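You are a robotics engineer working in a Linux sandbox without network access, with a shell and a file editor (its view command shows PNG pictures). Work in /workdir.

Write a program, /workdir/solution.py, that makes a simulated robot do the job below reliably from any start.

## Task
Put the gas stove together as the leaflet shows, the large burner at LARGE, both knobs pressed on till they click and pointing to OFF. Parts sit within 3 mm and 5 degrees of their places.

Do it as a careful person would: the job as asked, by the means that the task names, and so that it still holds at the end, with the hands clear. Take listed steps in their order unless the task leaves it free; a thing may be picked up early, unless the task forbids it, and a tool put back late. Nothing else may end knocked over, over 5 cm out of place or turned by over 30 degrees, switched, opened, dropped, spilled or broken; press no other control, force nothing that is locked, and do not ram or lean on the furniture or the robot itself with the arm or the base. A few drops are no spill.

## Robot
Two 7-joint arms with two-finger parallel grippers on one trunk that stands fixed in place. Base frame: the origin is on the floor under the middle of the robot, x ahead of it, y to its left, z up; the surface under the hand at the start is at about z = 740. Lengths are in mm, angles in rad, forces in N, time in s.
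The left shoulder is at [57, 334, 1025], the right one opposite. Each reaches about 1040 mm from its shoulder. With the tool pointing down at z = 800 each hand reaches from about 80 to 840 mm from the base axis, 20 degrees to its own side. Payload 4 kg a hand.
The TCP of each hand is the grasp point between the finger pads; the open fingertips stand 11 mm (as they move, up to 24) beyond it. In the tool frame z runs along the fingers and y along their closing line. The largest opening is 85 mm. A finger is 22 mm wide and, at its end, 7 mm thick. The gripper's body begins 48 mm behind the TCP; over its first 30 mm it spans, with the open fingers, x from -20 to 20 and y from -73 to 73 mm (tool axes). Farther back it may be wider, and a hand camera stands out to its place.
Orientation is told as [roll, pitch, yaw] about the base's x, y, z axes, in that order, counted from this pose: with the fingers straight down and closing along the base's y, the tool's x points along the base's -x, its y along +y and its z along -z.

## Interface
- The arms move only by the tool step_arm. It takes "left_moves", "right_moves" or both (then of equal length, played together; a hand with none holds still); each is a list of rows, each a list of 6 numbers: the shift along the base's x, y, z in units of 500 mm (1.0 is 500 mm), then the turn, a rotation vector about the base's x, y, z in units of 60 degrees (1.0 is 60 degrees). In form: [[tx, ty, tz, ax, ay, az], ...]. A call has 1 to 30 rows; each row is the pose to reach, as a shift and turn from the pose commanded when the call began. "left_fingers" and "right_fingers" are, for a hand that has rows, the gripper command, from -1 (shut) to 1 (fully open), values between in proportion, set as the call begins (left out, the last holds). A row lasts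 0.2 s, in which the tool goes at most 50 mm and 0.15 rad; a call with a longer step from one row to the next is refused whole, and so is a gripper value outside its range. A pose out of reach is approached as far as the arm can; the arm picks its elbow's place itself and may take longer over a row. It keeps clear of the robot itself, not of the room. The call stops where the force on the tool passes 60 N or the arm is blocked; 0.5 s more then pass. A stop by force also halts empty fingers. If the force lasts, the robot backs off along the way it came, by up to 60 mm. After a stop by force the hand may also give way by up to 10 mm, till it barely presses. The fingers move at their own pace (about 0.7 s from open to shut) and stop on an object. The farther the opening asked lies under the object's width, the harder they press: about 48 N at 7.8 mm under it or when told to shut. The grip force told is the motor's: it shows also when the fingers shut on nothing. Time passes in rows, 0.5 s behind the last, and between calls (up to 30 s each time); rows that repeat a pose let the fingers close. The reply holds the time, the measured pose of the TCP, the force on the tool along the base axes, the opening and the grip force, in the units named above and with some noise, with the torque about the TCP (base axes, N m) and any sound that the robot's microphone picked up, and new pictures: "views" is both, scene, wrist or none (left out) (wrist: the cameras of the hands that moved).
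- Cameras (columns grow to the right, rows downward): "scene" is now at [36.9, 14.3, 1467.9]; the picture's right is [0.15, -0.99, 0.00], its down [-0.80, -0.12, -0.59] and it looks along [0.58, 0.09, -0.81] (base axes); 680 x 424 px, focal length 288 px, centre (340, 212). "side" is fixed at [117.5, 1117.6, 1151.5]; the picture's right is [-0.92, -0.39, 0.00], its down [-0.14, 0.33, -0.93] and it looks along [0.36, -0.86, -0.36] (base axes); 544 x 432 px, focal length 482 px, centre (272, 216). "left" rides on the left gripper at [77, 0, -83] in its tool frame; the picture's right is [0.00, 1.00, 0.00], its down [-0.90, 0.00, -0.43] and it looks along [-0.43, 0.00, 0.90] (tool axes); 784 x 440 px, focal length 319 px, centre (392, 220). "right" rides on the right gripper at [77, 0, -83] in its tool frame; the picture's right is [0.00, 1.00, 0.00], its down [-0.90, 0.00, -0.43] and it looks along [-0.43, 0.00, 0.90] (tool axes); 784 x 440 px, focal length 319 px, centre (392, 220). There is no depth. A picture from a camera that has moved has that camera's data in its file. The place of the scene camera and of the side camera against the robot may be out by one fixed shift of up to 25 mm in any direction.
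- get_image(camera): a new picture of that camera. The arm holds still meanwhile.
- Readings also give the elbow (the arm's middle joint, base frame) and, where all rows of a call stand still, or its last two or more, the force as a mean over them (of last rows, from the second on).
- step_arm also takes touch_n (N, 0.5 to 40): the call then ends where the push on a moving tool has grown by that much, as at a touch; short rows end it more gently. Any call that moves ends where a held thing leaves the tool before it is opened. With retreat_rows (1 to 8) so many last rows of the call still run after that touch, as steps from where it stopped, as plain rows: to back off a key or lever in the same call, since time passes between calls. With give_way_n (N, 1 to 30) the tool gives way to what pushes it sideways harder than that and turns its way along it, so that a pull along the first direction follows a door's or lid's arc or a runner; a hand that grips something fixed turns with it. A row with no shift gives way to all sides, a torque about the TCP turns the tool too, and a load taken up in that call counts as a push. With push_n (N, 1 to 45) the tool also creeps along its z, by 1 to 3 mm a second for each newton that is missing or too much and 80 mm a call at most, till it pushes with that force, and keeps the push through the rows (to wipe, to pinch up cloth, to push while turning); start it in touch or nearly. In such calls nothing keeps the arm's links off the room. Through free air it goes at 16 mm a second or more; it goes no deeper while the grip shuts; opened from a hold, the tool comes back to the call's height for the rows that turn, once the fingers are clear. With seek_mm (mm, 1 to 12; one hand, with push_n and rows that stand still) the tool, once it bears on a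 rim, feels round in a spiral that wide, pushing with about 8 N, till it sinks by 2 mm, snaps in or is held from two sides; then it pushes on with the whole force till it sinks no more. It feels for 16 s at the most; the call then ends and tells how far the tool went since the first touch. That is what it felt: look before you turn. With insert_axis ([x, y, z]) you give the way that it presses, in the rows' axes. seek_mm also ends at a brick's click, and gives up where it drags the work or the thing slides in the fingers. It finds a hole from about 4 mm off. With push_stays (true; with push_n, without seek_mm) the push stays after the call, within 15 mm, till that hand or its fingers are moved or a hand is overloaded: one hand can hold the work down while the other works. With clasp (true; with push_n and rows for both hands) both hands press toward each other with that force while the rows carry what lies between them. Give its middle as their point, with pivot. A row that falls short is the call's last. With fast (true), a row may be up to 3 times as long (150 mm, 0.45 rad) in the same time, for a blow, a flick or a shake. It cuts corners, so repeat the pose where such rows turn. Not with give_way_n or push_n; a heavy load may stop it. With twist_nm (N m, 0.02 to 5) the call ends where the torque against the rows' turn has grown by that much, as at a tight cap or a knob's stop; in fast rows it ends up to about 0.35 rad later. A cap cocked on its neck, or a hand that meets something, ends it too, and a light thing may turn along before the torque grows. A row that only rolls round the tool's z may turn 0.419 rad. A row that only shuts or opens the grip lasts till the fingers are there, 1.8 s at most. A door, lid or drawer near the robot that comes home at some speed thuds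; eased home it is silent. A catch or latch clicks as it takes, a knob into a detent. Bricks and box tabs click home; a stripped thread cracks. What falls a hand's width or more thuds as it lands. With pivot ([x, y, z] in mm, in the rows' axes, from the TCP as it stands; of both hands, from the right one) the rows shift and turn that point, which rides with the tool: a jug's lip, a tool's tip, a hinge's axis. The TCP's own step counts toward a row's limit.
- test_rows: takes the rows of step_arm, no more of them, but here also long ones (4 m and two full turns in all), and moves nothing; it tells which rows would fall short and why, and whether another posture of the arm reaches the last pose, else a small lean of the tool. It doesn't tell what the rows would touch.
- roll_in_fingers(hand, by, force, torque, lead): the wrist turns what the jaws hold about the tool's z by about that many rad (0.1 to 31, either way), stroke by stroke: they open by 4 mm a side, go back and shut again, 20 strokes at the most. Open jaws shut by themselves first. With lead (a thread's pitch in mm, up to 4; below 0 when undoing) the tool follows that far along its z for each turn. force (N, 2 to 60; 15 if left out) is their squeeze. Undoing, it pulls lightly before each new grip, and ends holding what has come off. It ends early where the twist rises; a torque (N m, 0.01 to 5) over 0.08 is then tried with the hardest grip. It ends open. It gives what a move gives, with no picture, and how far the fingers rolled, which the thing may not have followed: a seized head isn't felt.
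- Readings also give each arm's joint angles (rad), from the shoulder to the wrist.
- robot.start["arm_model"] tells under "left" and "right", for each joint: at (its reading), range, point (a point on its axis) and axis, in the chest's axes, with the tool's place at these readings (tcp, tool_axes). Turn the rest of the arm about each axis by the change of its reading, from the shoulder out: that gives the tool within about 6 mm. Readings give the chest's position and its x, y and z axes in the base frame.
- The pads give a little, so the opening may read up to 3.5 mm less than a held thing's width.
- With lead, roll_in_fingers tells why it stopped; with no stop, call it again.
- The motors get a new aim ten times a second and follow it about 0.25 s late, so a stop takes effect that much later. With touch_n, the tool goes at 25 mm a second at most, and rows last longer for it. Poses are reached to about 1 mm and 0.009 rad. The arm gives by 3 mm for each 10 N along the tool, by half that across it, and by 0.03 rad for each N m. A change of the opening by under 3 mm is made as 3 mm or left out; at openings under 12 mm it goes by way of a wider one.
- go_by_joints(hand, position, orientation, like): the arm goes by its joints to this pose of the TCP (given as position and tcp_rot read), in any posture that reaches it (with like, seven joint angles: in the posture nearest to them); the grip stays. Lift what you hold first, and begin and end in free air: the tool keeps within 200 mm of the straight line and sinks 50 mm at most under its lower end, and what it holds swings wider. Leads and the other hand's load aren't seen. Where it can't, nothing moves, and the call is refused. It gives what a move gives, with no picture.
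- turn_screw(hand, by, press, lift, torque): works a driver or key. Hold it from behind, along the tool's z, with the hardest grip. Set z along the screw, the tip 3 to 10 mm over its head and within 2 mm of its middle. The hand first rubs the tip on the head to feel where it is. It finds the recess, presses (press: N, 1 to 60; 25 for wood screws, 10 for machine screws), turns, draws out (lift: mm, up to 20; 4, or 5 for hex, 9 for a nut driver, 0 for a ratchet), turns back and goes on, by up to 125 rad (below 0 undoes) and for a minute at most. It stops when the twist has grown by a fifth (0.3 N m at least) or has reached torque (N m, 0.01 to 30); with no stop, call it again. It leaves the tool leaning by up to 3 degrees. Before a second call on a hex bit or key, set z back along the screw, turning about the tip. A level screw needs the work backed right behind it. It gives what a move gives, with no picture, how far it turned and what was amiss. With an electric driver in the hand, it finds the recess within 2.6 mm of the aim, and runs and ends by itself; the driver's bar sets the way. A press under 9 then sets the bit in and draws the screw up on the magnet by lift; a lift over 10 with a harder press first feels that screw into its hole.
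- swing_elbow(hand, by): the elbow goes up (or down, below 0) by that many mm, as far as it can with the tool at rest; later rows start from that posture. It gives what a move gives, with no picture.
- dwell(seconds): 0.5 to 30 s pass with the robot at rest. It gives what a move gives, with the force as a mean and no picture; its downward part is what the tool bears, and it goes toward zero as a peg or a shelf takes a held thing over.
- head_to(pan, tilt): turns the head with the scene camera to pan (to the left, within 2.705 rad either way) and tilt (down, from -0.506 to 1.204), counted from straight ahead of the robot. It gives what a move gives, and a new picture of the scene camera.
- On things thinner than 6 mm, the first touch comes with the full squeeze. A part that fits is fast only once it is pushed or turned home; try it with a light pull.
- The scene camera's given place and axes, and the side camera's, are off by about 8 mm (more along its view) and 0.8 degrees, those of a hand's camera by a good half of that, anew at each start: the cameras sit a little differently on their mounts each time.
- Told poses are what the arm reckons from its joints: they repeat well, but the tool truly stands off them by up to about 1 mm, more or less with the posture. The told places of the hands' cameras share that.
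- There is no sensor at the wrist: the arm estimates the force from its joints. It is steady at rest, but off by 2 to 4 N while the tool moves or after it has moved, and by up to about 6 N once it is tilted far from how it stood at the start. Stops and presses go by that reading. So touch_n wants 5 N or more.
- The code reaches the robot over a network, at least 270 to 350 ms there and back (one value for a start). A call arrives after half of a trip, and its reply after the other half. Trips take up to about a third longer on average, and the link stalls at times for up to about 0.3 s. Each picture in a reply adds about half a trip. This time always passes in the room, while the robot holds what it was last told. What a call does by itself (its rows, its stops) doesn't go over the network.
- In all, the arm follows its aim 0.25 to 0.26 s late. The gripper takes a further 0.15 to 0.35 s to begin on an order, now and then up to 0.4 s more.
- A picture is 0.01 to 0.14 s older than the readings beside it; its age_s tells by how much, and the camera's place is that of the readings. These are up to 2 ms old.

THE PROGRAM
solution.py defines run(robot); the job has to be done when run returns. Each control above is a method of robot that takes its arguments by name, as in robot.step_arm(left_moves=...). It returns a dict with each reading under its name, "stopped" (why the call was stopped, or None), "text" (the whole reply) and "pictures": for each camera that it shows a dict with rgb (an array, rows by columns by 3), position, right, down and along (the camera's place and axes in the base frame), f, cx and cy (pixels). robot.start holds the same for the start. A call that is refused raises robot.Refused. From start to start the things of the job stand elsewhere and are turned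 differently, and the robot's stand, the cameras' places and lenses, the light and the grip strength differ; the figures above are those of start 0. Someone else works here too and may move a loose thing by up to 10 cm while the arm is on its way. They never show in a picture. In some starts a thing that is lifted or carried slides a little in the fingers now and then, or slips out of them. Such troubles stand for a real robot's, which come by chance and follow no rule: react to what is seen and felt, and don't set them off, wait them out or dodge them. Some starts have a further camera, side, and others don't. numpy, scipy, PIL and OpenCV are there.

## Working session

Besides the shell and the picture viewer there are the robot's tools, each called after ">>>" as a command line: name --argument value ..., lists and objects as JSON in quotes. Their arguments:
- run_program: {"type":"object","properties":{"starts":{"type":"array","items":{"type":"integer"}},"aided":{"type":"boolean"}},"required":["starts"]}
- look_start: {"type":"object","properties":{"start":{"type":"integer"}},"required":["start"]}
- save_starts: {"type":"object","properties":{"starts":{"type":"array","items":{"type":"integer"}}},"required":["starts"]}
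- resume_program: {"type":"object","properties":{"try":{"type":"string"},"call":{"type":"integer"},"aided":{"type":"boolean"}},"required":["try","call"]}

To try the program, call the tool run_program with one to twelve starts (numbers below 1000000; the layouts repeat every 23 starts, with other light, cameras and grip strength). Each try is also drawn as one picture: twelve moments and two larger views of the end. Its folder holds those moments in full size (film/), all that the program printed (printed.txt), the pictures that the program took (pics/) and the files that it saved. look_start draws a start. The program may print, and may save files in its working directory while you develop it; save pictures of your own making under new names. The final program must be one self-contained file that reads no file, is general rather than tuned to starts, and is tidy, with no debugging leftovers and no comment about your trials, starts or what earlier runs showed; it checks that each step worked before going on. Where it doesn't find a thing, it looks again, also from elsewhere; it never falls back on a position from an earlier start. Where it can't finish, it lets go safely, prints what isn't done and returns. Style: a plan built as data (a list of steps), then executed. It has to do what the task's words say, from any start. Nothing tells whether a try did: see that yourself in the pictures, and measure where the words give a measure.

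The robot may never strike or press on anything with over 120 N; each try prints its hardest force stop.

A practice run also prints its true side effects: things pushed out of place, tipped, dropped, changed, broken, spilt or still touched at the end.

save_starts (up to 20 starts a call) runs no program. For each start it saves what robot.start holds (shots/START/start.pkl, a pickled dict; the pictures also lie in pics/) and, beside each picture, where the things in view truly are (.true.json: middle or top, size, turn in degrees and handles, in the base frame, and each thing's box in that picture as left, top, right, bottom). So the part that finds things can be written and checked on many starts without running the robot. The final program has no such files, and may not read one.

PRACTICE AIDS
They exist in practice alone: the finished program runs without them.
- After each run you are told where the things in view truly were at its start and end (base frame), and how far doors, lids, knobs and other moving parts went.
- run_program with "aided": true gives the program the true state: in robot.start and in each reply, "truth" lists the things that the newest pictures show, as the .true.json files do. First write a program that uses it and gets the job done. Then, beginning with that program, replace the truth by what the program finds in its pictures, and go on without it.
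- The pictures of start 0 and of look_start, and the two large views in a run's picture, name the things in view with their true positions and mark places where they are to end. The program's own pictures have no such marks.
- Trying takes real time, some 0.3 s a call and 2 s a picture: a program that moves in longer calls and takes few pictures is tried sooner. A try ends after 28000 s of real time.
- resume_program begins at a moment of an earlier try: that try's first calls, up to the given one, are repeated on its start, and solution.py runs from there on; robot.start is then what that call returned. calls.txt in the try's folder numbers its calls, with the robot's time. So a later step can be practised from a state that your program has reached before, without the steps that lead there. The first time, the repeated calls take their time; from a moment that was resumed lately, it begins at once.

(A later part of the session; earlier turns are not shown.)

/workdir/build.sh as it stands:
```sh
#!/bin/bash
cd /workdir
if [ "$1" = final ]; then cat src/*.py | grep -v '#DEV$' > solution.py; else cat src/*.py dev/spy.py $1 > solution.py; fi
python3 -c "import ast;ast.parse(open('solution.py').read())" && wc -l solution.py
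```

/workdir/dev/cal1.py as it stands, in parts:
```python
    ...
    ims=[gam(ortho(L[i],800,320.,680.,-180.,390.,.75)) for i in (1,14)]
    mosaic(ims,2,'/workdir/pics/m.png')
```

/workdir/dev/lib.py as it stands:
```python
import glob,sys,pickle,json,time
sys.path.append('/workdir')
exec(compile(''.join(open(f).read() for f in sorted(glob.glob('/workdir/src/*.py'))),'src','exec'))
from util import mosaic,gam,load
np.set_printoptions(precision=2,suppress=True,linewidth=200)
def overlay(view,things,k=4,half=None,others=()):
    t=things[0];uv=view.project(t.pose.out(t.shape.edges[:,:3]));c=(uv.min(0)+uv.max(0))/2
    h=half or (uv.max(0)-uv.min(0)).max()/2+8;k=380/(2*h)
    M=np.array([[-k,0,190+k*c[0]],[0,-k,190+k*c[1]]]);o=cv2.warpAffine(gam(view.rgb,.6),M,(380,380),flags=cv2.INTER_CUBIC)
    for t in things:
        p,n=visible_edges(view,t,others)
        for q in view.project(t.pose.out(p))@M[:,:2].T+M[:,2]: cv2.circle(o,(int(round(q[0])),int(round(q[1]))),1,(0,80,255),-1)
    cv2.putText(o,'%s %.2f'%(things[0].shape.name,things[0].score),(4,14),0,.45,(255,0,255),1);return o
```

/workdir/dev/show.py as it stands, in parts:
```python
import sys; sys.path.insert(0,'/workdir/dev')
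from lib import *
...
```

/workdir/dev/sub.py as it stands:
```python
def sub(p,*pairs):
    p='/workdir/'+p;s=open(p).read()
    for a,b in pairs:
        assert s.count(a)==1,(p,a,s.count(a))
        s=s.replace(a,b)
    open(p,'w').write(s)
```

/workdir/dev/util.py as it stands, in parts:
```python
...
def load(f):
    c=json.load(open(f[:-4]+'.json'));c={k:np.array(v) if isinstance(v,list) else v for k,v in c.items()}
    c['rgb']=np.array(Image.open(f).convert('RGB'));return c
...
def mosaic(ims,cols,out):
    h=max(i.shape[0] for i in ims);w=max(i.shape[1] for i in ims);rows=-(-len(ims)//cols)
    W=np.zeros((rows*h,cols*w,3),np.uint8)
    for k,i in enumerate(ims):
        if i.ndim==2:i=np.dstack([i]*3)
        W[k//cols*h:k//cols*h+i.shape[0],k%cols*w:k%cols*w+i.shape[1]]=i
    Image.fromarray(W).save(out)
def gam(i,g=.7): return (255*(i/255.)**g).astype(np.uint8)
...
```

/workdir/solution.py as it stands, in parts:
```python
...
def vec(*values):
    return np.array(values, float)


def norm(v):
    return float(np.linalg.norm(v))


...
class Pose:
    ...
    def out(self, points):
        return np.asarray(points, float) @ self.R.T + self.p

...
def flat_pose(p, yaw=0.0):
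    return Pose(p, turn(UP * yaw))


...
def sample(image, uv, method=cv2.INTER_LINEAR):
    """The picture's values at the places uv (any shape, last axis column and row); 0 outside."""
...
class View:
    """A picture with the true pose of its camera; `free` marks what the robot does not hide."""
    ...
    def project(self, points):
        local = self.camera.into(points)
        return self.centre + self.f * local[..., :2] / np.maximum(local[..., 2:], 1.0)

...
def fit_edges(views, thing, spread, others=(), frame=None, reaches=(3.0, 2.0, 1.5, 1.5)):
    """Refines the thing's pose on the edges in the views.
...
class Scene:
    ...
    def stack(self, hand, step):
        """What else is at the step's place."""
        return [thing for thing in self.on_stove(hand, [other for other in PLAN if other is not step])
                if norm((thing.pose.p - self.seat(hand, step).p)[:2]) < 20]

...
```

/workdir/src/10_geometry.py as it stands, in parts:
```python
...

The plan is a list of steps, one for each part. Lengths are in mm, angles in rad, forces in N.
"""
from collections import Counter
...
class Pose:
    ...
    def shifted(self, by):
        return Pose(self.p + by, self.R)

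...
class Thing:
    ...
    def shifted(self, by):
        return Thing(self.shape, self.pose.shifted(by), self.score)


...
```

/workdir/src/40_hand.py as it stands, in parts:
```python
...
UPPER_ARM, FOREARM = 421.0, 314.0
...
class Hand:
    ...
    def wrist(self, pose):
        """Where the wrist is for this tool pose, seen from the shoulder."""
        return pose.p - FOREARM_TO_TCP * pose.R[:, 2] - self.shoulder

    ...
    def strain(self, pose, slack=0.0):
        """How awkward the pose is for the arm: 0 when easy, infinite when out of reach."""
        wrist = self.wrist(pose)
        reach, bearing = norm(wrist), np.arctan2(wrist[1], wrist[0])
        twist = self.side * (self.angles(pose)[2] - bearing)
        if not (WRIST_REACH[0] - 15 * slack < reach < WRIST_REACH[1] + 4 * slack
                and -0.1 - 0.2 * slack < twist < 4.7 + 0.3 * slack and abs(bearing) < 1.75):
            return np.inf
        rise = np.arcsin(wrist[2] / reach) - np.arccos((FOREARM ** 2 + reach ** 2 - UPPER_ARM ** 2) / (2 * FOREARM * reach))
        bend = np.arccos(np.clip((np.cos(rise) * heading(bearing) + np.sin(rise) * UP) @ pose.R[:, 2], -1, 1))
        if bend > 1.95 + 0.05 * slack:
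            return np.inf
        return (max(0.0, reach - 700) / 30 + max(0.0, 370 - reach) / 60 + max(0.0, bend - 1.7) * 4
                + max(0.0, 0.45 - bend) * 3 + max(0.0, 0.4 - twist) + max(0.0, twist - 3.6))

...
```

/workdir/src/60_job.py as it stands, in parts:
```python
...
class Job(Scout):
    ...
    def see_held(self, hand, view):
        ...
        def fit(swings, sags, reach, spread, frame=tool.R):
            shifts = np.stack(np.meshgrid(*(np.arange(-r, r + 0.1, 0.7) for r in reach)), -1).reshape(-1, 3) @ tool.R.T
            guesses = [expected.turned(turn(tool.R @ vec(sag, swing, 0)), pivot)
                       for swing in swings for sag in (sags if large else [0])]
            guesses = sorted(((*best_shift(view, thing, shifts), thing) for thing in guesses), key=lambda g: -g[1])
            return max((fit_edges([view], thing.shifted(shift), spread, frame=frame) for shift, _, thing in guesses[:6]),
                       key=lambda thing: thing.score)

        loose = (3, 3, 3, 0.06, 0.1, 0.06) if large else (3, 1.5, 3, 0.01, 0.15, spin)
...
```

```bash
cd /workdir && python3 - <<'E'
import sys; sys.path.insert(0,'dev')
from sub import sub
sub('src/40_hand.py',
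("""        rise = np.arcsin(wrist[2] / reach) - np.arccos((FOREARM ** 2 + reach ** 2 - UPPER_ARM ** 2) / (2 * FOREARM * reach))
""","""        at_wrist = np.arccos((FOREARM ** 2 + reach ** 2 - UPPER_ARM ** 2) / (2 * FOREARM * reach))
        rise = np.arcsin(wrist[2] / reach) - at_wrist
"""))
sub('src/60_job.py',
("""            return max((fit_edges([view], thing.shifted(shift), spread, frame=frame) for shift, _, thing in guesses[:6]),
                       key=lambda thing: thing.score)
""","""            fits = [fit_edges([view], thing.shifted(shift), spread, frame=frame) for shift, _, thing in guesses[:6]]
            return max(fits, key=lambda thing: thing.score)
"""))
sub('src/10_geometry.py',
("""The plan is a list of steps, one for each part. Lengths are in mm, angles in rad, forces in N.
""","""PLAN lists the steps, one for each part, and Job.carry_out works through them. The stove, its labels and the
parts are found with the hands' cameras. Each part is looked at before it is taken, in the fingers and in its
seat; one that has moved or fallen is looked for again. Lengths are in mm, angles in rad, forces in N.
"""))
E
./build.sh final; cp -r src backup/src_024; cp solution.py backup/final_024.py; python3 -c "
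import random
random.seed(5)
print([23*random.randrange(3,43000)+r for r in list(range(12,23))+[0]])"; sed -n 2025,2062p solution.py
```

```text
2321 solution.py
[938987, 385102, 540491, 982897, 799013, 43786, 701932, 375471, 978302, 78244, 236508, 170706]
            hand.grip(grasp.release)
        self.failed_picks.append(pick)
        self.miss(part, fallen=True)
        hand.move(backed_off(hand.aim, STAND_OFF), step=20.0)
        raise Trouble(f'the fingers did not get hold of the {part.shape.name}')

    def see_held(self, hand, view):
        """Measures how the part lies in the fingers now."""
        shape, tool = hand.held.shape, view.tool
        expected = Thing(shape, tool @ hand.held.pose)
        large, spin = shape in (TRAY, SUPPORT), 0.15 if shape is KNOB else 0.005
        pivot = tool.out(UP * (fingertip(hand.opening) - 6))

        def fit(swings, sags, reach, spread, frame=tool.R):
            shifts = np.stack(np.meshgrid(*(np.arange(-r, r + 0.1, 0.7) for r in reach)), -1).reshape(-1, 3) @ tool.R.T
            guesses = [expected.turned(turn(tool.R @ vec(sag, swing, 0)), pivot)
                       for swing in swings for sag in (sags if large else [0])]
            guesses = sorted(((*best_shift(view, thing, shifts), thing) for thing in guesses), key=lambda g: -g[1])
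            fits = [fit_edges([view], thing.shifted(shift), spread, frame=frame) for shift, _, thing in guesses[:6]]
            return max(fits, key=lambda thing: thing.score)

        loose = (3, 3, 3, 0.06, 0.1, 0.06) if large else (3, 1.5, 3, 0.01, 0.15, spin)
        near = (17.5, 1.4, 2.8) if shape is TRAY else (2.8, 1.4, 2.8)
        level = fit([0], [0], near, (2, 2, 1.5, 0.002, 0.002, spin), expected.pose.R)
        free = fit([0], np.arange(-5, 6) * 0.03, near, loose)
        swung = norm(free.pose.R[:, 2] - expected.pose.R[:, 2]) > 0.035 and free.score > level.score + 0.03
        best = free if large or swung else level
        if best.score < 0.6:
            wide = fit(np.arange(-8, 9) * 0.09, (-0.07, 0, 0.07), (9.8, 0.7, 9.8), loose)
            best = wide if wide.score > best.score + (0.08 if wide.score > 0.6 else 0.2) else best
        best = along_mark([view], best)
        if best.score > 0.3:
            hand.held = Thing(shape, tool.inverse() @ best.pose)
        return best

    def let_go(self, hand):
        hand.held = None
        hand.grip(hand.grasp.release)
```

>>> run_program --starts '[938987,385102,540491,982897,799013,43786,701932,375471,978302,78244,236508,170706]'

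```text
start 938987: the program ran to its end; ended at 794 s after 347 calls; force stops 0; side effects: none; picture: runs/024_start938987/film.png
truly, at the start (base frame, mm): gas stove middle [513.0, 104.0, 785.0], turned -87.0 degrees; drip tray middle [389.0, 509.0, 747.0], turned -66.0 degrees; large burner cup middle [348.0, 682.0, 757.0], turned 9.0 degrees; large flame ring middle [607.0, -510.0, 747.0], turned -80.0 degrees; centre burner middle [810.0, 298.0, 757.0], turned 162.0 degrees; pan support middle [621.0, 486.0, 773.0], turned -84.0 degrees; large burner lid middle [598.0, 719.0, 745.0], turned 133.0 degrees; knob ring middle [703.0, 643.0, 744.0], turned 120.0 degrees; drip tray middle [402.0, -317.0, 747.0], turned -84.0 degrees; small burner cup middle [348.0, -528.0, 757.0], turned 174.0 degrees; small flame ring middle [479.0, 672.0, 747.0], turned 170.0 degrees; centre burner middle [725.0, -323.0, 757.0], turned -132.0 degrees; pan support middle [597.0, -279.0, 773.0], turned -90.0 degrees; small burner lid middle [447.0, -493.0, 745.0], turned -164.0 degrees; knob ring middle [832.0, -294.0, 744.0], turned -113.0 degrees; stove knob middle [807.0, 563.0, 754.0], turned -27.0 degrees
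truly, at the end (base frame, mm): gas stove middle [513.0, 104.0, 785.0], turned -87.0 degrees; drip tray middle [523.0, 240.0, 817.0], turned -61.0 degrees; large burner cup middle [523.0, 241.0, 830.0], turned 12.0 degrees; large flame ring middle [523.0, 241.0, 839.0], turned -77.0 degrees; centre burner middle [523.0, 241.0, 849.0], turned 150.0 degrees; pan support middle [522.0, 239.0, 843.0], turned -87.0 degrees; large burner lid middle [524.0, 241.0, 846.0], turned 136.0 degrees; knob ring middle [385.0, 156.0, 814.0], turned 78.0 degrees; drip tray middle [538.0, -30.0, 817.0], turned -98.0 degrees; small burner cup middle [537.0, -30.0, 830.0], turned 177.0 degrees; small flame ring middle [537.0, -30.0, 839.0], turned 173.0 degrees; centre burner middle [537.0, -30.0, 849.0], turned -129.0 degrees; pan support middle [537.0, -30.0, 843.0], turned -87.0 degrees; small burner lid middle [537.0, -30.0, 846.0], turned -162.0 degrees; knob ring middle [391.0, 37.0, 814.0], turned -110.0 degrees; stove knob middle [384.0, 157.0, 832.0], turned -87.0 degrees
The stove is put together.

start 385102: the program ran to its end; ended at 796 s after 340 calls; force stops 0; side effects: none; picture: runs/024_start385102/film.png
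truly, at the start (base frame, mm): gas stove middle [462.0, 50.0, 785.0], turned -90.0 degrees; drip tray middle [325.0, 406.0, 747.0], turned 87.0 degrees; large burner cup middle [345.0, 647.0, 757.0], turned 35.0 degrees; large flame ring middle [598.0, -540.0, 747.0], turned 67.0 degrees; centre burner middle [691.0, 336.0, 757.0], turned 175.0 degrees; pan support middle [524.0, 421.0, 773.0], turned -86.0 degrees; large burner lid middle [613.0, 604.0, 745.0], turned -107.0 degrees; knob ring middle [488.0, 580.0, 744.0], turned 105.0 degrees; drip tray middle [324.0, -313.0, 747.0], turned -91.0 degrees; small burner cup middle [281.0, -496.0, 757.0], turned 44.0 degrees; small flame ring middle [499.0, 669.0, 747.0], turned 177.0 degrees; centre burner middle [551.0, -260.0, 757.0], turned 115.0 degrees; pan support middle [530.0, -381.0, 773.0], turned 90.0 degrees; small burner lid middle [394.0, -444.0, 745.0], turned 109.0 degrees; knob ring middle [734.0, -238.0, 744.0], turned 111.0 degrees; stove knob middle [696.0, 461.0, 754.0], turned 115.0 degrees
truly, at the end (base frame, mm): gas stove middle [462.0, 50.0, 785.0], turned -90.0 degrees; drip tray middle [479.0, 185.0, 817.0], turned 87.0 degrees; large burner cup middle [480.0, 185.0, 830.0], turned 35.0 degrees; large flame ring middle [480.0, 184.0, 839.0], turned 67.0 degrees; centre burner middle [480.0, 184.0, 849.0], turned 175.0 degrees; pan support middle [478.0, 185.0, 843.0], turned -90.0 degrees; large burner lid middle [480.0, 184.0, 846.0], turned -108.0 degrees; knob ring middle [337.0, 110.0, 814.0], turned 60.0 degrees; drip tray middle [480.0, -85.0, 817.0], turned -132.0 degrees; small burner cup middle [481.0, -85.0, 830.0], turned 43.0 degrees; small flame ring middle [481.0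, -85.0, 839.0], turned 177.0 degrees; centre burner middle [481.0, -84.0, 849.0], turned 115.0 degrees; pan support middle [480.0, -85.0, 843.0], turned 90.0 degrees; small burner lid middle [481.0, -85.0, 846.0], turned 110.0 degrees; knob ring middle [337.0, -10.0, 814.0], turned 156.0 degrees; stove knob middle [337.0, 110.0, 832.0], turned -90.0 degrees
The stove is put together.

start 540491: the program ran to its end; ended at 807 s after 350 calls; force stops 0; side effects: none; picture: runs/024_start540491/film.png
truly, at the start (base frame, mm): gas stove middle [500.0, -11.0, 785.0], turned -93.0 degrees; drip tray middle [376.0, 395.0, 747.0], turned -85.0 degrees; large burner cup middle [429.0, 542.0, 757.0], turned -119.0 degrees; large flame ring middle [380.0, -524.0, 747.0], turned 90.0 degrees; centre burner middle [753.0, 326.0, 757.0], turned 139.0 degrees; pan support middle [573.0, 387.0, 773.0], turned -91.0 degrees; large burner lid middle [871.0, 473.0, 745.0], turned 96.0 degrees; knob ring middle [848.0, 378.0, 744.0], turned 51.0 degrees; drip tray middle [386.0, -384.0, 747.0], turned -85.0 degrees; small burner cup middle [556.0, -622.0, 757.0], turned 142.0 degrees; small flame ring middle [686.0, 573.0, 747.0], turned -25.0 degrees; centre burner middle [735.0, -324.0, 757.0], turned 98.0 degrees; pan support middle [591.0, -403.0, 773.0], turned -105.0 degrees; small burner lid middle [658.0, -566.0, 745.0], turned -174.0 degrees; knob ring middle [864.0, -247.0, 744.0], turned -91.0 degrees; stove knob middle [604.0, 527.0, 754.0], turned -32.0 degrees
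truly, at the end (base frame, mm): gas stove middle [500.0, -11.0, 785.0], turned -93.0 degrees; drip tray middle [524.0, 122.0, 817.0], turned -85.0 degrees; large burner cup middle [524.0, 123.0, 830.0], turned -122.0 degrees; large flame ring middle [524.0, 124.0, 839.0], turned 87.0 degrees; centre burner middle [524.0, 123.0, 849.0], turned 136.0 degrees; pan support middle [524.0, 121.0, 843.0], turned -93.0 degrees; large burner lid middle [524.0, 124.0, 846.0], turned 94.0 degrees; knob ring middle [377.0, 54.0, 814.0], turned 47.0 degrees; drip tray middle [511.0, -147.0, 817.0], turned -85.0 degrees; small burner cup middle [511.0, -147.0, 830.0], turned 140.0 degrees; small flame ring middle [511.0, -147.0, 839.0], turned -30.0 degrees; centre burner middle [511.0, -147.0, 849.0], turned 96.0 degrees; pan support middle [511.0, -147.0, 843.0], turned -93.0 degrees; small burner lid middle [510.0, -147.0, 846.0], turned -179.0 degrees; knob ring middle [372.0, -66.0, 814.0], turned -124.0 degrees; stove knob middle [377.0, 55.0, 832.0], turned -93.0 degrees
At the knob ring at LARGE: the knob ring is not where it was seen.
The stove is put together.

start 982897: the program ran to its end; ended at 859 s after 365 calls; force stops 0; side effects: none; picture: runs/024_start982897/film.png
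truly, at the start (base frame, mm): gas stove middle [508.0, 42.0, 785.0], turned -88.0 degrees; drip tray middle [392.0, 451.0, 747.0], turned -13.0 degrees; large burner cup middle [684.0, 614.0, 757.0], turned -23.0 degrees; large flame ring middle [593.0, -508.0, 747.0], turned -155.0 degrees; centre burner middle [761.0, 360.0, 757.0], turned -159.0 degrees; pan support middle [595.0, 428.0, 773.0], turned -90.0 degrees; large burner lid middle [844.0, 392.0, 745.0], turned 47.0 degrees; knob ring middle [749.0, 438.0, 744.0], turned -71.0 degrees; drip tray middle [399.0, -339.0, 747.0], turned -86.0 degrees; small burner cup middle [458.0, -537.0, 757.0], turned -96.0 degrees; small flame ring middle [458.0, 597.0, 747.0], turned -99.0 degrees; centre burner middle [790.0, -331.0, 757.0], turned 137.0 degrees; pan support middle [592.0, -322.0, 773.0], turned -89.0 degrees; small burner lid middle [714.0, -549.0, 745.0], turned -9.0 degrees; knob ring middle [883.0, -357.0, 744.0], turned 96.0 degrees; stove knob middle [531.0, 551.0, 754.0], turned -11.0 degrees
truly, at the end (base frame, mm): gas stove middle [508.0, 42.0, 785.0], turned -88.0 degrees; drip tray middle [522.0, 177.0, 817.0], turned -11.0 degrees; large burner cup middle [521.0, 177.0, 830.0], turned -22.0 degrees; large flame ring middle [521.0, 177.0, 839.0], turned -154.0 degrees; centre burner middle [521.0, 176.0, 849.0], turned -157.0 degrees; pan support middle [522.0, 177.0, 843.0], turned -88.0 degrees; large burner lid middle [522.0, 177.0, 846.0], turned 34.0 degrees; knob ring middle [381.0, 99.0, 814.0], turned -70.0 degrees; drip tray middle [530.0, -92.0, 817.0], turned -84.0 degrees; small burner cup middle [530.0, -92.0, 830.0], turned -94.0 degrees; small flame ring middle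 [530.0, -92.0, 839.0], turned -97.0 degrees; centre burner middle [530.0, -91.0, 849.0], turned 139.0 degrees; pan support middle [530.0, -92.0, 843.0], turned -88.0 degrees; small burner lid middle [531.0, -91.0, 846.0], turned -7.0 degrees; knob ring middle [385.0, -21.0, 814.0], turned 81.0 degrees; stove knob middle [380.0, 99.0, 832.0], turned -89.0 degrees
At the drip tray at LARGE: the fingers did not get hold of the drip tray.
The stove is put together.

start 799013: the program ran to its end; ended at 1012 s after 423 calls; force stops 0; side effects: none; picture: runs/024_start799013/film.png
truly, at the start (base frame, mm): gas stove middle [463.0, 0.0, 785.0], turned -90.0 degrees; drip tray middle [358.0, 371.0, 747.0], turned 176.0 degrees; large burner cup middle [319.0, 525.0, 757.0], turned 159.0 degrees; large flame ring middle [695.0, -600.0, 747.0], turned 146.0 degrees; centre burner middle [678.0, 309.0, 757.0], turned -29.0 degrees; pan support middle [545.0, 378.0, 773.0], turned -90.0 degrees; large burner lid middle [594.0, 614.0, 745.0], turned 67.0 degrees; knob ring middle [710.0, 450.0, 744.0], turned 134.0 degrees; drip tray middle [333.0, -366.0, 747.0], turned -94.0 degrees; small burner cup middle [522.0, -627.0, 757.0], turned 127.0 degrees; small flame ring middle [450.0, 560.0, 747.0], turned -101.0 degrees; centre burner middle [826.0, -223.0, 757.0], turned 144.0 degrees; pan support middle [577.0, -376.0, 773.0], turned -87.0 degrees; small burner lid middle [307.0, -518.0, 745.0], turned 99.0 degrees; knob ring middle [850.0, -433.0, 744.0], turned 64.0 degrees; stove knob middle [761.0, 597.0, 754.0], turned -51.0 degrees
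truly, at the end (base frame, mm): gas stove middle [463.0, 0.0, 785.0], turned -90.0 degrees; drip tray middle [479.0, 135.0, 817.0], turned 178.0 degrees; large burner cup middle [481.0, 135.0, 830.0], turned 159.0 degrees; large flame ring middle [481.0, 135.0, 839.0], turned 146.0 degrees; centre burner middle [481.0, 135.0, 849.0], turned -30.0 degrees; pan support middle [480.0, 135.0, 843.0], turned -90.0 degrees; large burner lid middle [482.0, 135.0, 846.0], turned 66.0 degrees; knob ring middle [338.0, 60.0, 814.0], turned 104.0 degrees; drip tray middle [481.0, -136.0, 817.0], turned -95.0 degrees; small burner cup middle [481.0, -135.0, 830.0], turned 127.0 degrees; small flame ring middle [481.0, -135.0, 839.0], turned -96.0 degrees; centre burner middle [481.0, -135.0, 849.0], turned 49.0 degrees; pan support middle [481.0, -135.0, 843.0], turned -90.0 degrees; small burner lid middle [481.0, -135.0, 846.0], turned 100.0 degrees; knob ring middle [337.0, -59.0, 814.0], turned 98.0 degrees; stove knob middle [337.0, 60.0, 832.0], turned -89.0 degrees
At the centre burner at SMALL: the centre burner slipped out of the fingers.
At the knob ring at SMALL: the knob ring slipped out of the fingers.
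The stove is put together.

start 43786: the program ran to its end; ended at 924 s after 390 calls; force stops 0; side effects: none; picture: runs/024_start43786/film.png
truly, at the start (base frame, mm): gas stove middle [462.0, 0.0, 785.0], turned -90.0 degrees; drip tray middle [322.0, 378.0, 747.0], turned -106.0 degrees; large burner cup middle [296.0, 584.0, 757.0], turned -119.0 degrees; large flame ring middle [446.0, -569.0, 747.0], turned -32.0 degrees; centre burner middle [745.0, 284.0, 757.0], turned -16.0 degrees; pan support middle [533.0, 364.0, 773.0], turned -94.0 degrees; large burner lid middle [692.0, 600.0, 745.0], turned 7.0 degrees; knob ring middle [845.0, 306.0, 744.0], turned 70.0 degrees; drip tray middle [318.0, -364.0, 747.0], turned -174.0 degrees; small burner cup middle [630.0, -606.0, 757.0], turned 45.0 degrees; small flame ring middle [478.0, 542.0, 747.0], turned 38.0 degrees; centre burner middle [723.0, -429.0, 757.0], turned 167.0 degrees; pan support middle [529.0, -379.0, 773.0], turned -73.0 degrees; small burner lid middle [329.0, -628.0, 745.0], turned 135.0 degrees; knob ring middle [787.0, -380.0, 744.0], turned -160.0 degrees; stove knob middle [579.0, 521.0, 754.0], turned -122.0 degrees
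truly, at the end (base frame, mm): gas stove middle [463.0, 0.0, 785.0], turned -90.0 degrees; drip tray middle [481.0, 135.0, 817.0], turned -102.0 degrees; large burner cup middle [480.0, 135.0, 830.0], turned -118.0 degrees; large flame ring middle [480.0, 134.0, 839.0], turned -30.0 degrees; centre burner middle [480.0, 134.0, 849.0], turned -16.0 degrees; pan support middle [481.0, 134.0, 843.0], turned -90.0 degrees; large burner lid middle [480.0, 134.0, 846.0], turned 7.0 degrees; knob ring middle [337.0, 60.0, 814.0], turned 46.0 degrees; drip tray middle [481.0, -134.0, 817.0], turned -171.0 degrees; small burner cup middle [481.0, -135.0, 830.0], turned 48.0 degrees; small flame ring middle [481.0, -135.0, 839.0], turned 38.0 degrees; centre burner middle [481.0, -135.0, 849.0], turned 167.0 degrees; pan support middle [481.0, -134.0, 843.0], turned -90.0 degrees; small burner lid middle [482.0, -135.0, 846.0], turned 134.0 degrees; knob ring middle [337.0, -60.0, 814.0], turned -160.0 degrees; stove knob middle [337.0, 60.0, 832.0], turned -91.0 degrees
At the pan support at LARGE: the pan support slipped out of the fingers.
At the knob ring at LARGE: the knob ring slipped out of the fingers.
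The stove is put together.

start 701932: the program ran to its end; ended at 927 s after 409 calls; force stops 0; side effects: none; picture: runs/024_start701932/film.png
truly, at the start (base frame, mm): gas stove middle [467.0, -2.0, 785.0], turned -97.0 degrees; drip tray middle [325.0, 425.0, 747.0], turned -9.0 degrees; large burner cup middle [384.0, 586.0, 757.0], turned -106.0 degrees; large flame ring middle [381.0, -509.0, 747.0], turned -93.0 degrees; centre burner middle [700.0, 272.0, 757.0], turned 42.0 degrees; pan support middle [545.0, 378.0, 773.0], turned -90.0 degrees; large burner lid middle [783.0, 335.0, 745.0], turned 46.0 degrees; knob ring middle [693.0, 510.0, 744.0], turned -38.0 degrees; drip tray middle [361.0, -375.0, 747.0], turned -87.0 degrees; small burner cup middle [339.0, -602.0, 757.0], turned 34.0 degrees; small flame ring middle [488.0, 553.0, 747.0], turned -57.0 degrees; centre burner middle [760.0, -358.0, 757.0], turned 103.0 degrees; pan support middle [549.0, -399.0, 773.0], turned -94.0 degrees; small burner lid middle [511.0, -580.0, 745.0], turned -41.0 degrees; knob ring middle [796.0, -472.0, 744.0], turned 52.0 degrees; stove knob middle [573.0, 505.0, 754.0], turned 145.0 degrees
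truly, at the end (base frame, mm): gas stove middle [467.0, -2.0, 785.0], turned -97.0 degrees; drip tray middle [501.0, 130.0, 817.0], turned 15.0 degrees; large burner cup middle [501.0, 129.0, 830.0], turned -113.0 degrees; large flame ring middle [501.0, 129.0, 839.0], turned -99.0 degrees; centre burner middle [501.0, 129.0, 849.0], turned 95.0 degrees; pan support middle [501.0, 130.0, 843.0], turned -96.0 degrees; large burner lid middle [501.0, 129.0, 846.0], turned 39.0 degrees; knob ring middle [350.0, 72.0, 814.0], turned -74.0 degrees; drip tray middle [469.0, -139.0, 817.0], turned -63.0 degrees; small burner cup middle [468.0, -138.0, 830.0], turned 35.0 degrees; small flame ring middle [469.0, -138.0, 839.0], turned -64.0 degrees; centre burner middle [468.0, -137.0, 849.0], turned 97.0 degrees; pan support middle [469.0, -138.0, 843.0], turned -97.0 degrees; small burner lid middle [468.0, -137.0, 846.0], turned -48.0 degrees; knob ring middle [336.0, -48.0, 814.0], turned 61.0 degrees; stove knob middle [350.0, 72.0, 832.0], turned -96.0 degrees
At the drip tray at LARGE: the drip tray is not where it was seen.
At the small burner cup at SMALL: the small burner cup slipped out of the fingers.
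At the centre burner at LARGE: the centre burner slipped out of the fingers.
The stove is put together.

start 375471: the program ran to its end; ended at 809 s after 346 calls; force stops 0; side effects: none; picture: runs/024_start375471/film.png
truly, at the start (base frame, mm): gas stove middle [469.0, 55.0, 785.0], turned -91.0 degrees; drip tray middle [374.0, 419.0, 747.0], turned -99.0 degrees; large burner cup middle [416.0, 601.0, 757.0], turned 93.0 degrees; large flame ring middle [483.0, -503.0, 747.0], turned 110.0 degrees; centre burner middle [700.0, 392.0, 757.0], turned -146.0 degrees; pan support middle [577.0, 427.0, 773.0], turned -95.0 degrees; large burner lid middle [778.0, 328.0, 745.0], turned 79.0 degrees; knob ring middle [505.0, 647.0, 744.0], turned -120.0 degrees; drip tray middle [385.0, -320.0, 747.0], turned -98.0 degrees; small burner cup middle [576.0, -478.0, 757.0], turned 102.0 degrees; small flame ring middle [674.0, 590.0, 747.0], turned 104.0 degrees; centre burner middle [750.0, -252.0, 757.0], turned -25.0 degrees; pan support middle [606.0, -330.0, 773.0], turned -93.0 degrees; small burner lid middle [372.0, -518.0, 745.0], turned 29.0 degrees; knob ring middle [658.0, -587.0, 744.0], turned -139.0 degrees; stove knob middle [815.0, 537.0, 754.0], turned -76.0 degrees
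truly, at the end (base frame, mm): gas stove middle [469.0, 55.0, 785.0], turned -91.0 degrees; drip tray middle [488.0, 190.0, 817.0], turned -102.0 degrees; large burner cup middle [487.0, 191.0, 830.0], turned 92.0 degrees; large flame ring middle [488.0, 191.0, 839.0], turned 109.0 degrees; centre burner middle [487.0, 191.0, 849.0], turned -147.0 degrees; pan support middle [489.0, 190.0, 843.0], turned -90.0 degrees; large burner lid middle [488.0, 191.0, 846.0], turned 78.0 degrees; knob ring middle [343.0, 116.0, 814.0], turned -166.0 degrees; drip tray middle [485.0, -80.0, 817.0], turned -102.0 degrees; small burner cup middle [485.0, -79.0, 830.0], turned 101.0 degrees; small flame ring middle [485.0, -79.0, 839.0], turned 103.0 degrees; centre burner middle [485.0, -79.0, 849.0], turned -25.0 degrees; pan support middle [485.0, -78.0, 843.0], turned -91.0 degrees; small burner lid middle [485.0, -79.0, 846.0], turned 28.0 degrees; knob ring middle [343.0, -3.0, 814.0], turned -110.0 degrees; stove knob middle [344.0, 117.0, 832.0], turned -89.0 degrees
The stove is put together.

start 978302: the program ran to its end; ended at 873 s after 381 calls; force stops 0; side effects: none; picture: runs/024_start978302/film.png
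truly, at the start (base frame, mm): gas stove middle [514.0, 1.0, 785.0], turned -91.0 degrees; drip tray middle [366.0, 402.0, 747.0], turned -118.0 degrees; large burner cup middle [461.0, 575.0, 757.0], turned 90.0 degrees; large flame ring middle [419.0, -619.0, 747.0], turned -114.0 degrees; centre burner middle [823.0, 176.0, 757.0], turned 69.0 degrees; pan support middle [608.0, 391.0, 773.0], turned -89.0 degrees; large burner lid middle [761.0, 514.0, 745.0], turned -91.0 degrees; knob ring middle [915.0, 292.0, 744.0], turned -19.0 degrees; drip tray middle [382.0, -370.0, 747.0], turned 12.0 degrees; small burner cup middle [607.0, -560.0, 757.0], turned -105.0 degrees; small flame ring middle [745.0, 354.0, 747.0], turned 62.0 degrees; centre burner middle [756.0, -370.0, 757.0], turned -27.0 degrees; pan support middle [594.0, -370.0, 773.0], turned -93.0 degrees; small burner lid middle [425.0, -521.0, 745.0], turned 77.0 degrees; knob ring middle [511.0, -519.0, 744.0], turned 163.0 degrees; stove knob middle [610.0, 588.0, 754.0], turned 66.0 degrees
truly, at the end (base frame, mm): gas stove middle [514.0, 1.0, 785.0], turned -91.0 degrees; drip tray middle [535.0, 135.0, 817.0], turned -122.0 degrees; large burner cup middle [535.0, 136.0, 830.0], turned 89.0 degrees; large flame ring middle [535.0, 136.0, 839.0], turned -115.0 degrees; centre burner middle [535.0, 137.0, 849.0], turned 68.0 degrees; pan support middle [535.0, 135.0, 843.0], turned -91.0 degrees; large burner lid middle [535.0, 136.0, 846.0], turned -92.0 degrees; knob ring middle [390.0, 63.0, 814.0], turned -17.0 degrees; drip tray middle [530.0, -134.0, 817.0], turned 10.0 degrees; small burner cup middle [529.0, -134.0, 830.0], turned -106.0 degrees; small flame ring middle [530.0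, -134.0, 839.0], turned 76.0 degrees; centre burner middle [529.0, -134.0, 849.0], turned -28.0 degrees; pan support middle [530.0, -133.0, 843.0], turned -91.0 degrees; small burner lid middle [529.0, -134.0, 846.0], turned 76.0 degrees; knob ring middle [388.0, -57.0, 814.0], turned -168.0 degrees; stove knob middle [390.0, 63.0, 832.0], turned -90.0 degrees
At the knob ring at LARGE: the knob ring slipped out of the fingers.
The stove is put together.

start 78244: the program ran to its end; ended at 1017 s after 422 calls; force stops 0; side effects: none; picture: runs/024_start78244/film.png
truly, at the start (base frame, mm): gas stove middle [462.0, 50.0, 785.0], turned -90.0 degrees; drip tray middle [346.0, 423.0, 747.0], turned -94.0 degrees; large burner cup middle [330.0, 655.0, 757.0], turned -75.0 degrees; large flame ring middle [583.0, -456.0, 747.0], turned 53.0 degrees; centre burner middle [727.0, 333.0, 757.0], turned 166.0 degrees; pan support middle [539.0, 441.0, 773.0], turned -92.0 degrees; large burner lid middle [760.0, 511.0, 745.0], turned -179.0 degrees; knob ring middle [746.0, 399.0, 744.0], turned 135.0 degrees; drip tray middle [325.0, -315.0, 747.0], turned -96.0 degrees; small burner cup middle [367.0, -566.0, 757.0], turned -132.0 degrees; small flame ring middle [475.0, 634.0, 747.0], turned -71.0 degrees; centre burner middle [666.0, -185.0, 757.0], turned -40.0 degrees; pan support middle [607.0, -308.0, 773.0], turned 89.0 degrees; small burner lid middle [464.0, -517.0, 745.0], turned -46.0 degrees; knob ring middle [831.0, -323.0, 744.0], turned -67.0 degrees; stove knob middle [668.0, 556.0, 754.0], turned -6.0 degrees
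truly, at the end (base frame, mm): gas stove middle [462.0, 50.0, 785.0], turned -90.0 degrees; drip tray middle [480.0, 184.0, 817.0], turned -93.0 degrees; large burner cup middle [481.0, 186.0, 830.0], turned -73.0 degrees; large flame ring middle [481.0, 186.0, 839.0], turned 53.0 degrees; centre burner middle [480.0, 186.0, 849.0], turned 166.0 degrees; pan support middle [480.0, 184.0, 843.0], turned -90.0 degrees; large burner lid middle [481.0, 186.0, 846.0], turned -178.0 degrees; knob ring middle [337.0, 110.0, 814.0], turned 119.0 degrees; drip tray middle [481.0, -84.0, 817.0], turned -95.0 degrees; small burner cup middle [479.0, -85.0, 830.0], turned -132.0 degrees; small flame ring middle [479.0, -84.0, 839.0], turned -71.0 degrees; centre burner middle [479.0, -84.0, 849.0], turned -40.0 degrees; pan support middle [480.0, -84.0, 843.0], turned 90.0 degrees; small burner lid middle [479.0, -85.0, 846.0], turned -47.0 degrees; knob ring middle [337.0, -10.0, 814.0], turned -66.0 degrees; stove knob middle [337.0, 110.0, 832.0], turned -91.0 degrees
At the large burner cup at LARGE: the large burner cup slipped out of the fingers.
At the large burner cup at LARGE: the large burner cup is not where it was seen.
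At the knob at SMALL: the knob slipped out of the fingers.
The stove is put together.

start 236508: the program ran to its end; ended at 1009 s after 417 calls; force stops 0; side effects: none; picture: runs/024_start236508/film.png
truly, at the start (base frame, mm): gas stove middle [528.0, 49.0, 785.0], turned -95.0 degrees; drip tray middle [384.0, 430.0, 747.0], turned -100.0 degrees; large burner cup middle [512.0, 584.0, 757.0], turned 174.0 degrees; large flame ring middle [347.0, -515.0, 747.0], turned 114.0 degrees; centre burner middle [818.0, 358.0, 757.0], turned -148.0 degrees; pan support middle [595.0, 428.0, 773.0], turned -90.0 degrees; large burner lid middle [386.0, 580.0, 745.0], turned -68.0 degrees; knob ring middle [781.0, 557.0, 744.0], turned 84.0 degrees; drip tray middle [366.0, -330.0, 747.0], turned -90.0 degrees; small burner cup middle [468.0, -473.0, 757.0], turned 24.0 degrees; small flame ring middle [603.0, 635.0, 747.0], turned 12.0 degrees; centre burner middle [696.0, -397.0, 757.0], turned 115.0 degrees; pan support middle [575.0, -329.0, 773.0], turned -92.0 degrees; small burner lid middle [690.0, -480.0, 745.0], turned -179.0 degrees; knob ring middle [761.0, -353.0, 744.0], turned -7.0 degrees; stove knob middle [774.0, 477.0, 754.0], turned -16.0 degrees
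truly, at the end (base frame, mm): gas stove middle [528.0, 49.0, 785.0], turned -95.0 degrees; drip tray middle [557.0, 182.0, 817.0], turned -103.0 degrees; large burner cup middle [556.0, 182.0, 830.0], turned 168.0 degrees; large flame ring middle [556.0, 182.0, 839.0], turned 142.0 degrees; centre burner middle [556.0, 182.0, 849.0], turned -152.0 degrees; pan support middle [558.0, 182.0, 843.0], turned -95.0 degrees; large burner lid middle [555.0, 182.0, 846.0], turned -73.0 degrees; knob ring middle [408.0, 120.0, 814.0], turned 64.0 degrees; drip tray middle [535.0, -87.0, 817.0], turned -92.0 degrees; small burner cup middle [535.0, -87.0, 830.0], turned 20.0 degrees; small flame ring middle [535.0, -87.0, 839.0], turned 7.0 degrees; centre burner middle [535.0, -87.0, 849.0], turned 110.0 degrees; pan support middle [535.0, -87.0, 843.0], turned -95.0 degrees; small burner lid middle [535.0, -87.0, 846.0], turned 176.0 degrees; knob ring middle [399.0, 0.0, 814.0], turned 3.0 degrees; stove knob middle [408.0, 119.0, 832.0], turned -95.0 degrees
At the large burner cup at LARGE: the large burner cup slipped out of the fingers.
At the large flame ring at LARGE: the fingers did not get hold of the large flame ring.
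At the pan support at LARGE: the pan support slipped out of the fingers.
The stove is put together.

start 170706: the program ran to its end; ended at 794 s after 345 calls; force stops 0; side effects: none; picture: runs/024_start170706/film.png
truly, at the start (base frame, mm): gas stove middle [509.0, 102.0, 785.0], turned -87.0 degrees; drip tray middle [376.0, 486.0, 747.0], turned -92.0 degrees; large burner cup middle [401.0, 628.0, 757.0], turned -108.0 degrees; large flame ring middle [482.0, -455.0, 747.0], turned -86.0 degrees; centre burner middle [736.0, 429.0, 757.0], turned 128.0 degrees; pan support middle [580.0, 483.0, 773.0], turned -89.0 degrees; large burner lid middle [574.0, 712.0, 745.0], turned 147.0 degrees; knob ring middle [578.0, 608.0, 744.0], turned -96.0 degrees; drip tray middle [418.0, -269.0, 747.0], turned -82.0 degrees; small burner cup middle [366.0, -443.0, 757.0], turned -152.0 degrees; small flame ring middle [446.0, 729.0, 747.0], turned 17.0 degrees; centre burner middle [857.0, -116.0, 757.0], turned 90.0 degrees; pan support middle [629.0, -308.0, 773.0], turned -90.0 degrees; small burner lid middle [590.0, -512.0, 745.0], turned 155.0 degrees; knob ring middle [907.0, -290.0, 744.0], turned 50.0 degrees; stove knob middle [812.0, 493.0, 754.0], turned -174.0 degrees
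truly, at the end (base frame, mm): gas stove middle [509.0, 102.0, 785.0], turned -87.0 degrees; drip tray middle [519.0, 237.0, 817.0], turned -88.0 degrees; large burner cup middle [519.0, 238.0, 830.0], turned -105.0 degrees; large flame ring middle [519.0, 238.0, 839.0], turned -83.0 degrees; centre burner middle [519.0, 237.0, 849.0], turned 132.0 degrees; pan support middle [519.0, 237.0, 843.0], turned -87.0 degrees; large burner lid middle [519.0, 237.0, 846.0], turned 150.0 degrees; knob ring middle [381.0, 154.0, 814.0], turned -138.0 degrees; drip tray middle [535.0, -31.0, 817.0], turned -77.0 degrees; small burner cup middle [535.0, -32.0, 830.0], turned -151.0 degrees; small flame ring middle [535.0, -32.0, 839.0], turned 20.0 degrees; centre burner middle [535.0, -33.0, 849.0], turned 108.0 degrees; pan support middle [535.0, -30.0, 843.0], turned -87.0 degrees; small burner lid middle [535.0, -32.0, 846.0], turned 158.0 degrees; knob ring middle [388.0, 35.0, 814.0], turned 39.0 degrees; stove knob middle [381.0, 154.0, 832.0], turned -86.0 degrees
At the small burner cup at SMALL: the small burner cup is not where it was seen.
The stove is put together.
```

```bash
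cd /workdir && cat > /tmp/meas.py <<'E'
import numpy as np
D={938987:"513 104 -87|523 240 523 241 523 241 523 241 522 239 524 241|385 156 384 157|538 -30 537 -30 537 -30 537 -30 537 -30 537 -30|391 37|-87 -87 -87",
385102:"462 50 -90|479 185 480 185 480 184 480 184 478 185 480 184|337 110 337 110|480 -85 481 -85 481 -85 481 -84 480 -85 481 -85|337 -10|-90 90 -90",
540491:"500 -11 -93|524 122 524 123 524 124 524 123 524 121 524 124|377 54 377 55|511 -147 511 -147 511 -147 511 -147 511 -147 510 -147|372 -66|-93 -93 -93",
982897:"508 42 -88|522 177 521 177 521 177 521 176 522 177 522 177|381 99 380 99|530 -92 530 -92 530 -92 530 -91 530 -92 531 -91|385 -21|-88 -88 -89",
799013:"463 0 -90|479 135 481 135 481 135 481 135 480 135 482 135|338 60 337 60|481 -136 481 -135 481 -135 481 -135 481 -135 481 -135|337 -59|-90 -90 -89",
43786:"463 0 -90|481 135 480 135 480 134 480 134 481 134 480 134|337 60 337 60|481 -134 481 -135 481 -135 481 -135 481 -134 482 -135|337 -60|-90 -90 -91",
701932:"467 -2 -97|501 130 501 129 501 129 501 129 501 130 501 129|350 72 350 72|469 -139 468 -138 469 -138 468 -137 469 -138 468 -137|336 -48|-96 -97 -96",
375471:"469 55 -91|488 190 487 191 488 191 487 191 489 190 488 191|343 116 344 117|485 -80 485 -79 485 -79 485 -79 485 -78 485 -79|343 -3|-90 -91 -89",
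978302:"514 1 -91|535 135 535 136 535 136 535 137 535 135 535 136|390 63 390 63|530 -134 529 -134 530 -134 529 -134 530 -133 529 -134|388 -57|-91 -91 -90",
78244:"462 50 -90|480 184 481 186 481 186 480 186 480 184 481 186|337 110 337 110|481 -84 479 -85 479 -84 479 -84 480 -84 479 -85|337 -10|-90 90 -91",
236508:"528 49 -95|557 182 556 182 556 182 556 182 558 182 555 182|408 120 408 119|535 -87 535 -87 535 -87 535 -87 535 -87 535 -87|399 0|-95 -95 -95",
170706:"509 102 -87|519 237 519 238 519 238 519 237 519 237 519 237|381 154 381 154|535 -31 535 -32 535 -32 535 -33 535 -30 535 -32|388 35|-87 -87 -86"}
S={}
for k,v in D.items():
    g=[np.array(x.split(),float) for x in v.split('|')];a=np.radians(g[0][2]+90);R=np.array([[np.cos(a),-np.sin(a)],[np.sin(a),np.cos(a)]]);S[k]=(g[0][:2]+R@[17.5,0],a)
    e=[np.linalg.norm(p.reshape(-1,2)-(g[0][:2]+R@q),axis=1).max() for p,q in zip(g[1:5],([17.5,135],[-125.5,60],[17.5,-135],[-125.5,-60]))]
    if __name__=='__main__': print(k,np.round(e,1),'angle',np.abs((g[5]-g[0][2]+90)%180-90).max())
E
python3 /tmp/meas.py; cat > /tmp/kn.py <<'E'
import sys; sys.path[:0]=['/workdir/dev','/tmp']
from lib import *
from meas import S
ims=[]
for k,(p,a) in S.items():
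    f=sorted(glob.glob('/workdir/runs/024_start%d/pics/*.png'%k))[-1];v=View(load(f));st=flat_pose(vec(*p,810),a)
    X,Y=np.meshgrid(np.arange(-88,-188,-1/3),np.arange(-10,-110,-1/3),indexing='ij')
    o=gam(sample(v.rgb,v.project(st.out(np.stack([X,Y,0*X+14],-1))),cv2.INTER_CUBIC),.7).copy()
    cv2.putText(o,str(k),(4,16),0,.5,(0,0,255),1);ims.append(o)
mosaic(ims,4,'/workdir/pics/m.png')
E
python3 /tmp/kn.py; cat runs/024_*/printed.txt | grep -c "slipped"; grep -l slipped runs/024_*/printed.txt | wc -l; cat runs/024_*/printed.txt | grep -c "did not get hold"; cat runs/024_*/printed.txt | grep -c "not where"; grep -c -i -E "thud" runs/024_*/calls.txt | tr '\n' ' '; head -3 runs/024_start43786/calls.txt | cut -c1-200; cmp solution.py runs/024_start43786/solution.py && echo same
```

```text
938987 [1.6 1.4 0.6 0.5] angle 0.0
385102 [1.5 0.5 1.8 0.5] angle 0.0
540491 [2.  1.7 0.6 1.7] angle 0.0
982897 [1.5 1.5 1.5 1.4] angle 1.0
799013 [1.5 0.5 1.1 1.1] angle 1.0
43786 [1.1 0.5 1.5 0.5] angle 1.0
701932 [0.9 0.9 1.4 2. ] angle 1.0
375471 [2.3 2.  2.4 0.6] angle 2.0
978302 [1.8 0.5 1.5 0.6] angle 1.0
78244 [1.8 0.5 1.8 0.5] angle 1.0
236508 [2.2 0.7 1.3 1.3] angle 0.0
170706 [0.8 1.4 2.4 1.3] angle 1.0
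11
6
2
4
runs/024_start170706/calls.txt:0 runs/024_start236508/calls.txt:0 runs/024_start375471/calls.txt:0 runs/024_start385102/calls.txt:0 runs/024_start43786/calls.txt:0 runs/024_start540491/calls.txt:0 runs/024_start701932/calls.txt:0 runs/024_start78244/calls.txt:0 runs/024_start799013/calls.txt:0 runs/024_start938987/calls.txt:0 runs/024_start978302/calls.txt:0 runs/024_start982897/calls.txt:0 1 3.5 s go_by_joints
2 5.9 s go_by_joints
3 8.9 s step_arm
sameTraceback (most recent call last):
  File "/tmp/kn.py", line 3, in <module>
    from meas import S
  File "/workdir/dev/meas.py", line 1, in <module>
    from v6 import *
  File "/workdir/dev/v6.py", line 4, in <module>
    L=pickle.load(open('../runs/006_start0/log.pkl','rb'))
                  ~~~~^^^^^^^^^^^^^^^^^^^^^^^^^^^^^^^^^^^
FileNotFoundError: [Errno 2] No such file or directory: '../runs/006_start0/log.pkl'
```

View /workdir/pics/m.png

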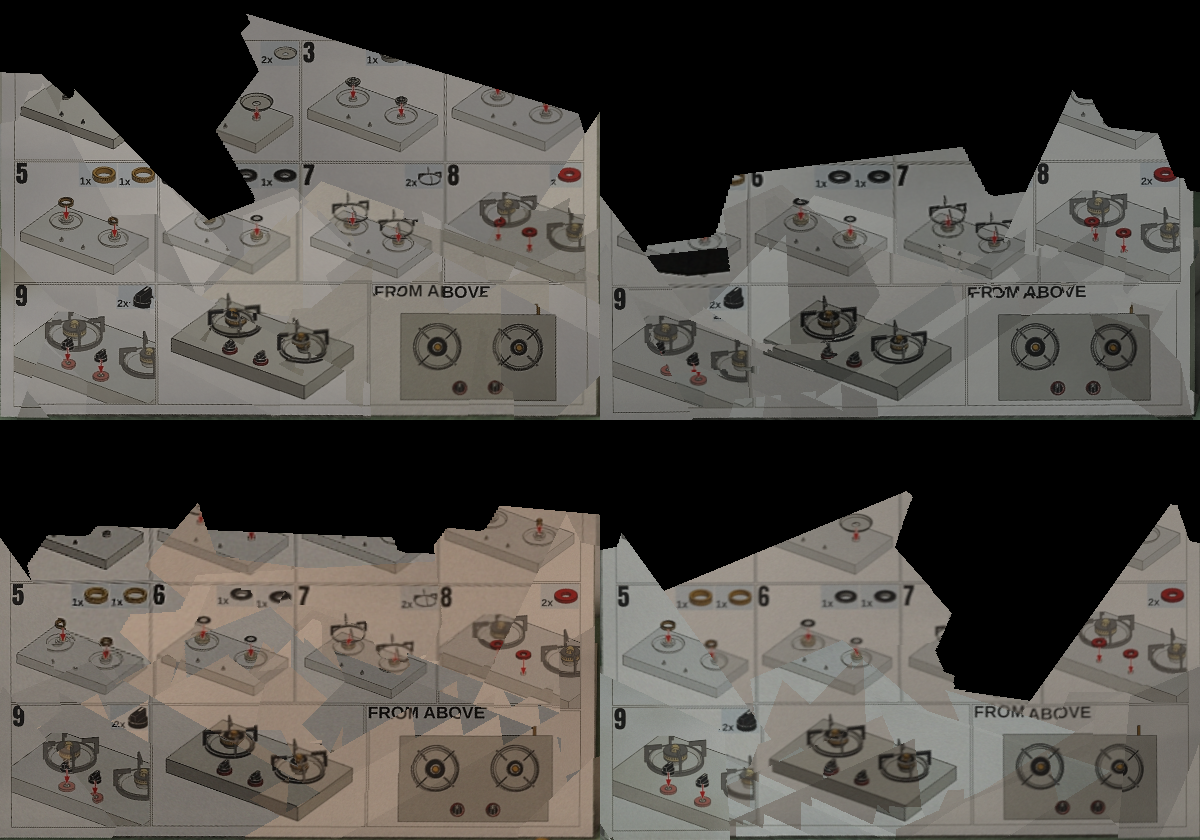

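```bash
cd /workdir && cp /tmp/meas.py /tmp/endtruth.py && sed -i 's/from meas import/from endtruth import/' /tmp/kn.py && python3 /tmp/kn.py
```

```text
(no output)
```

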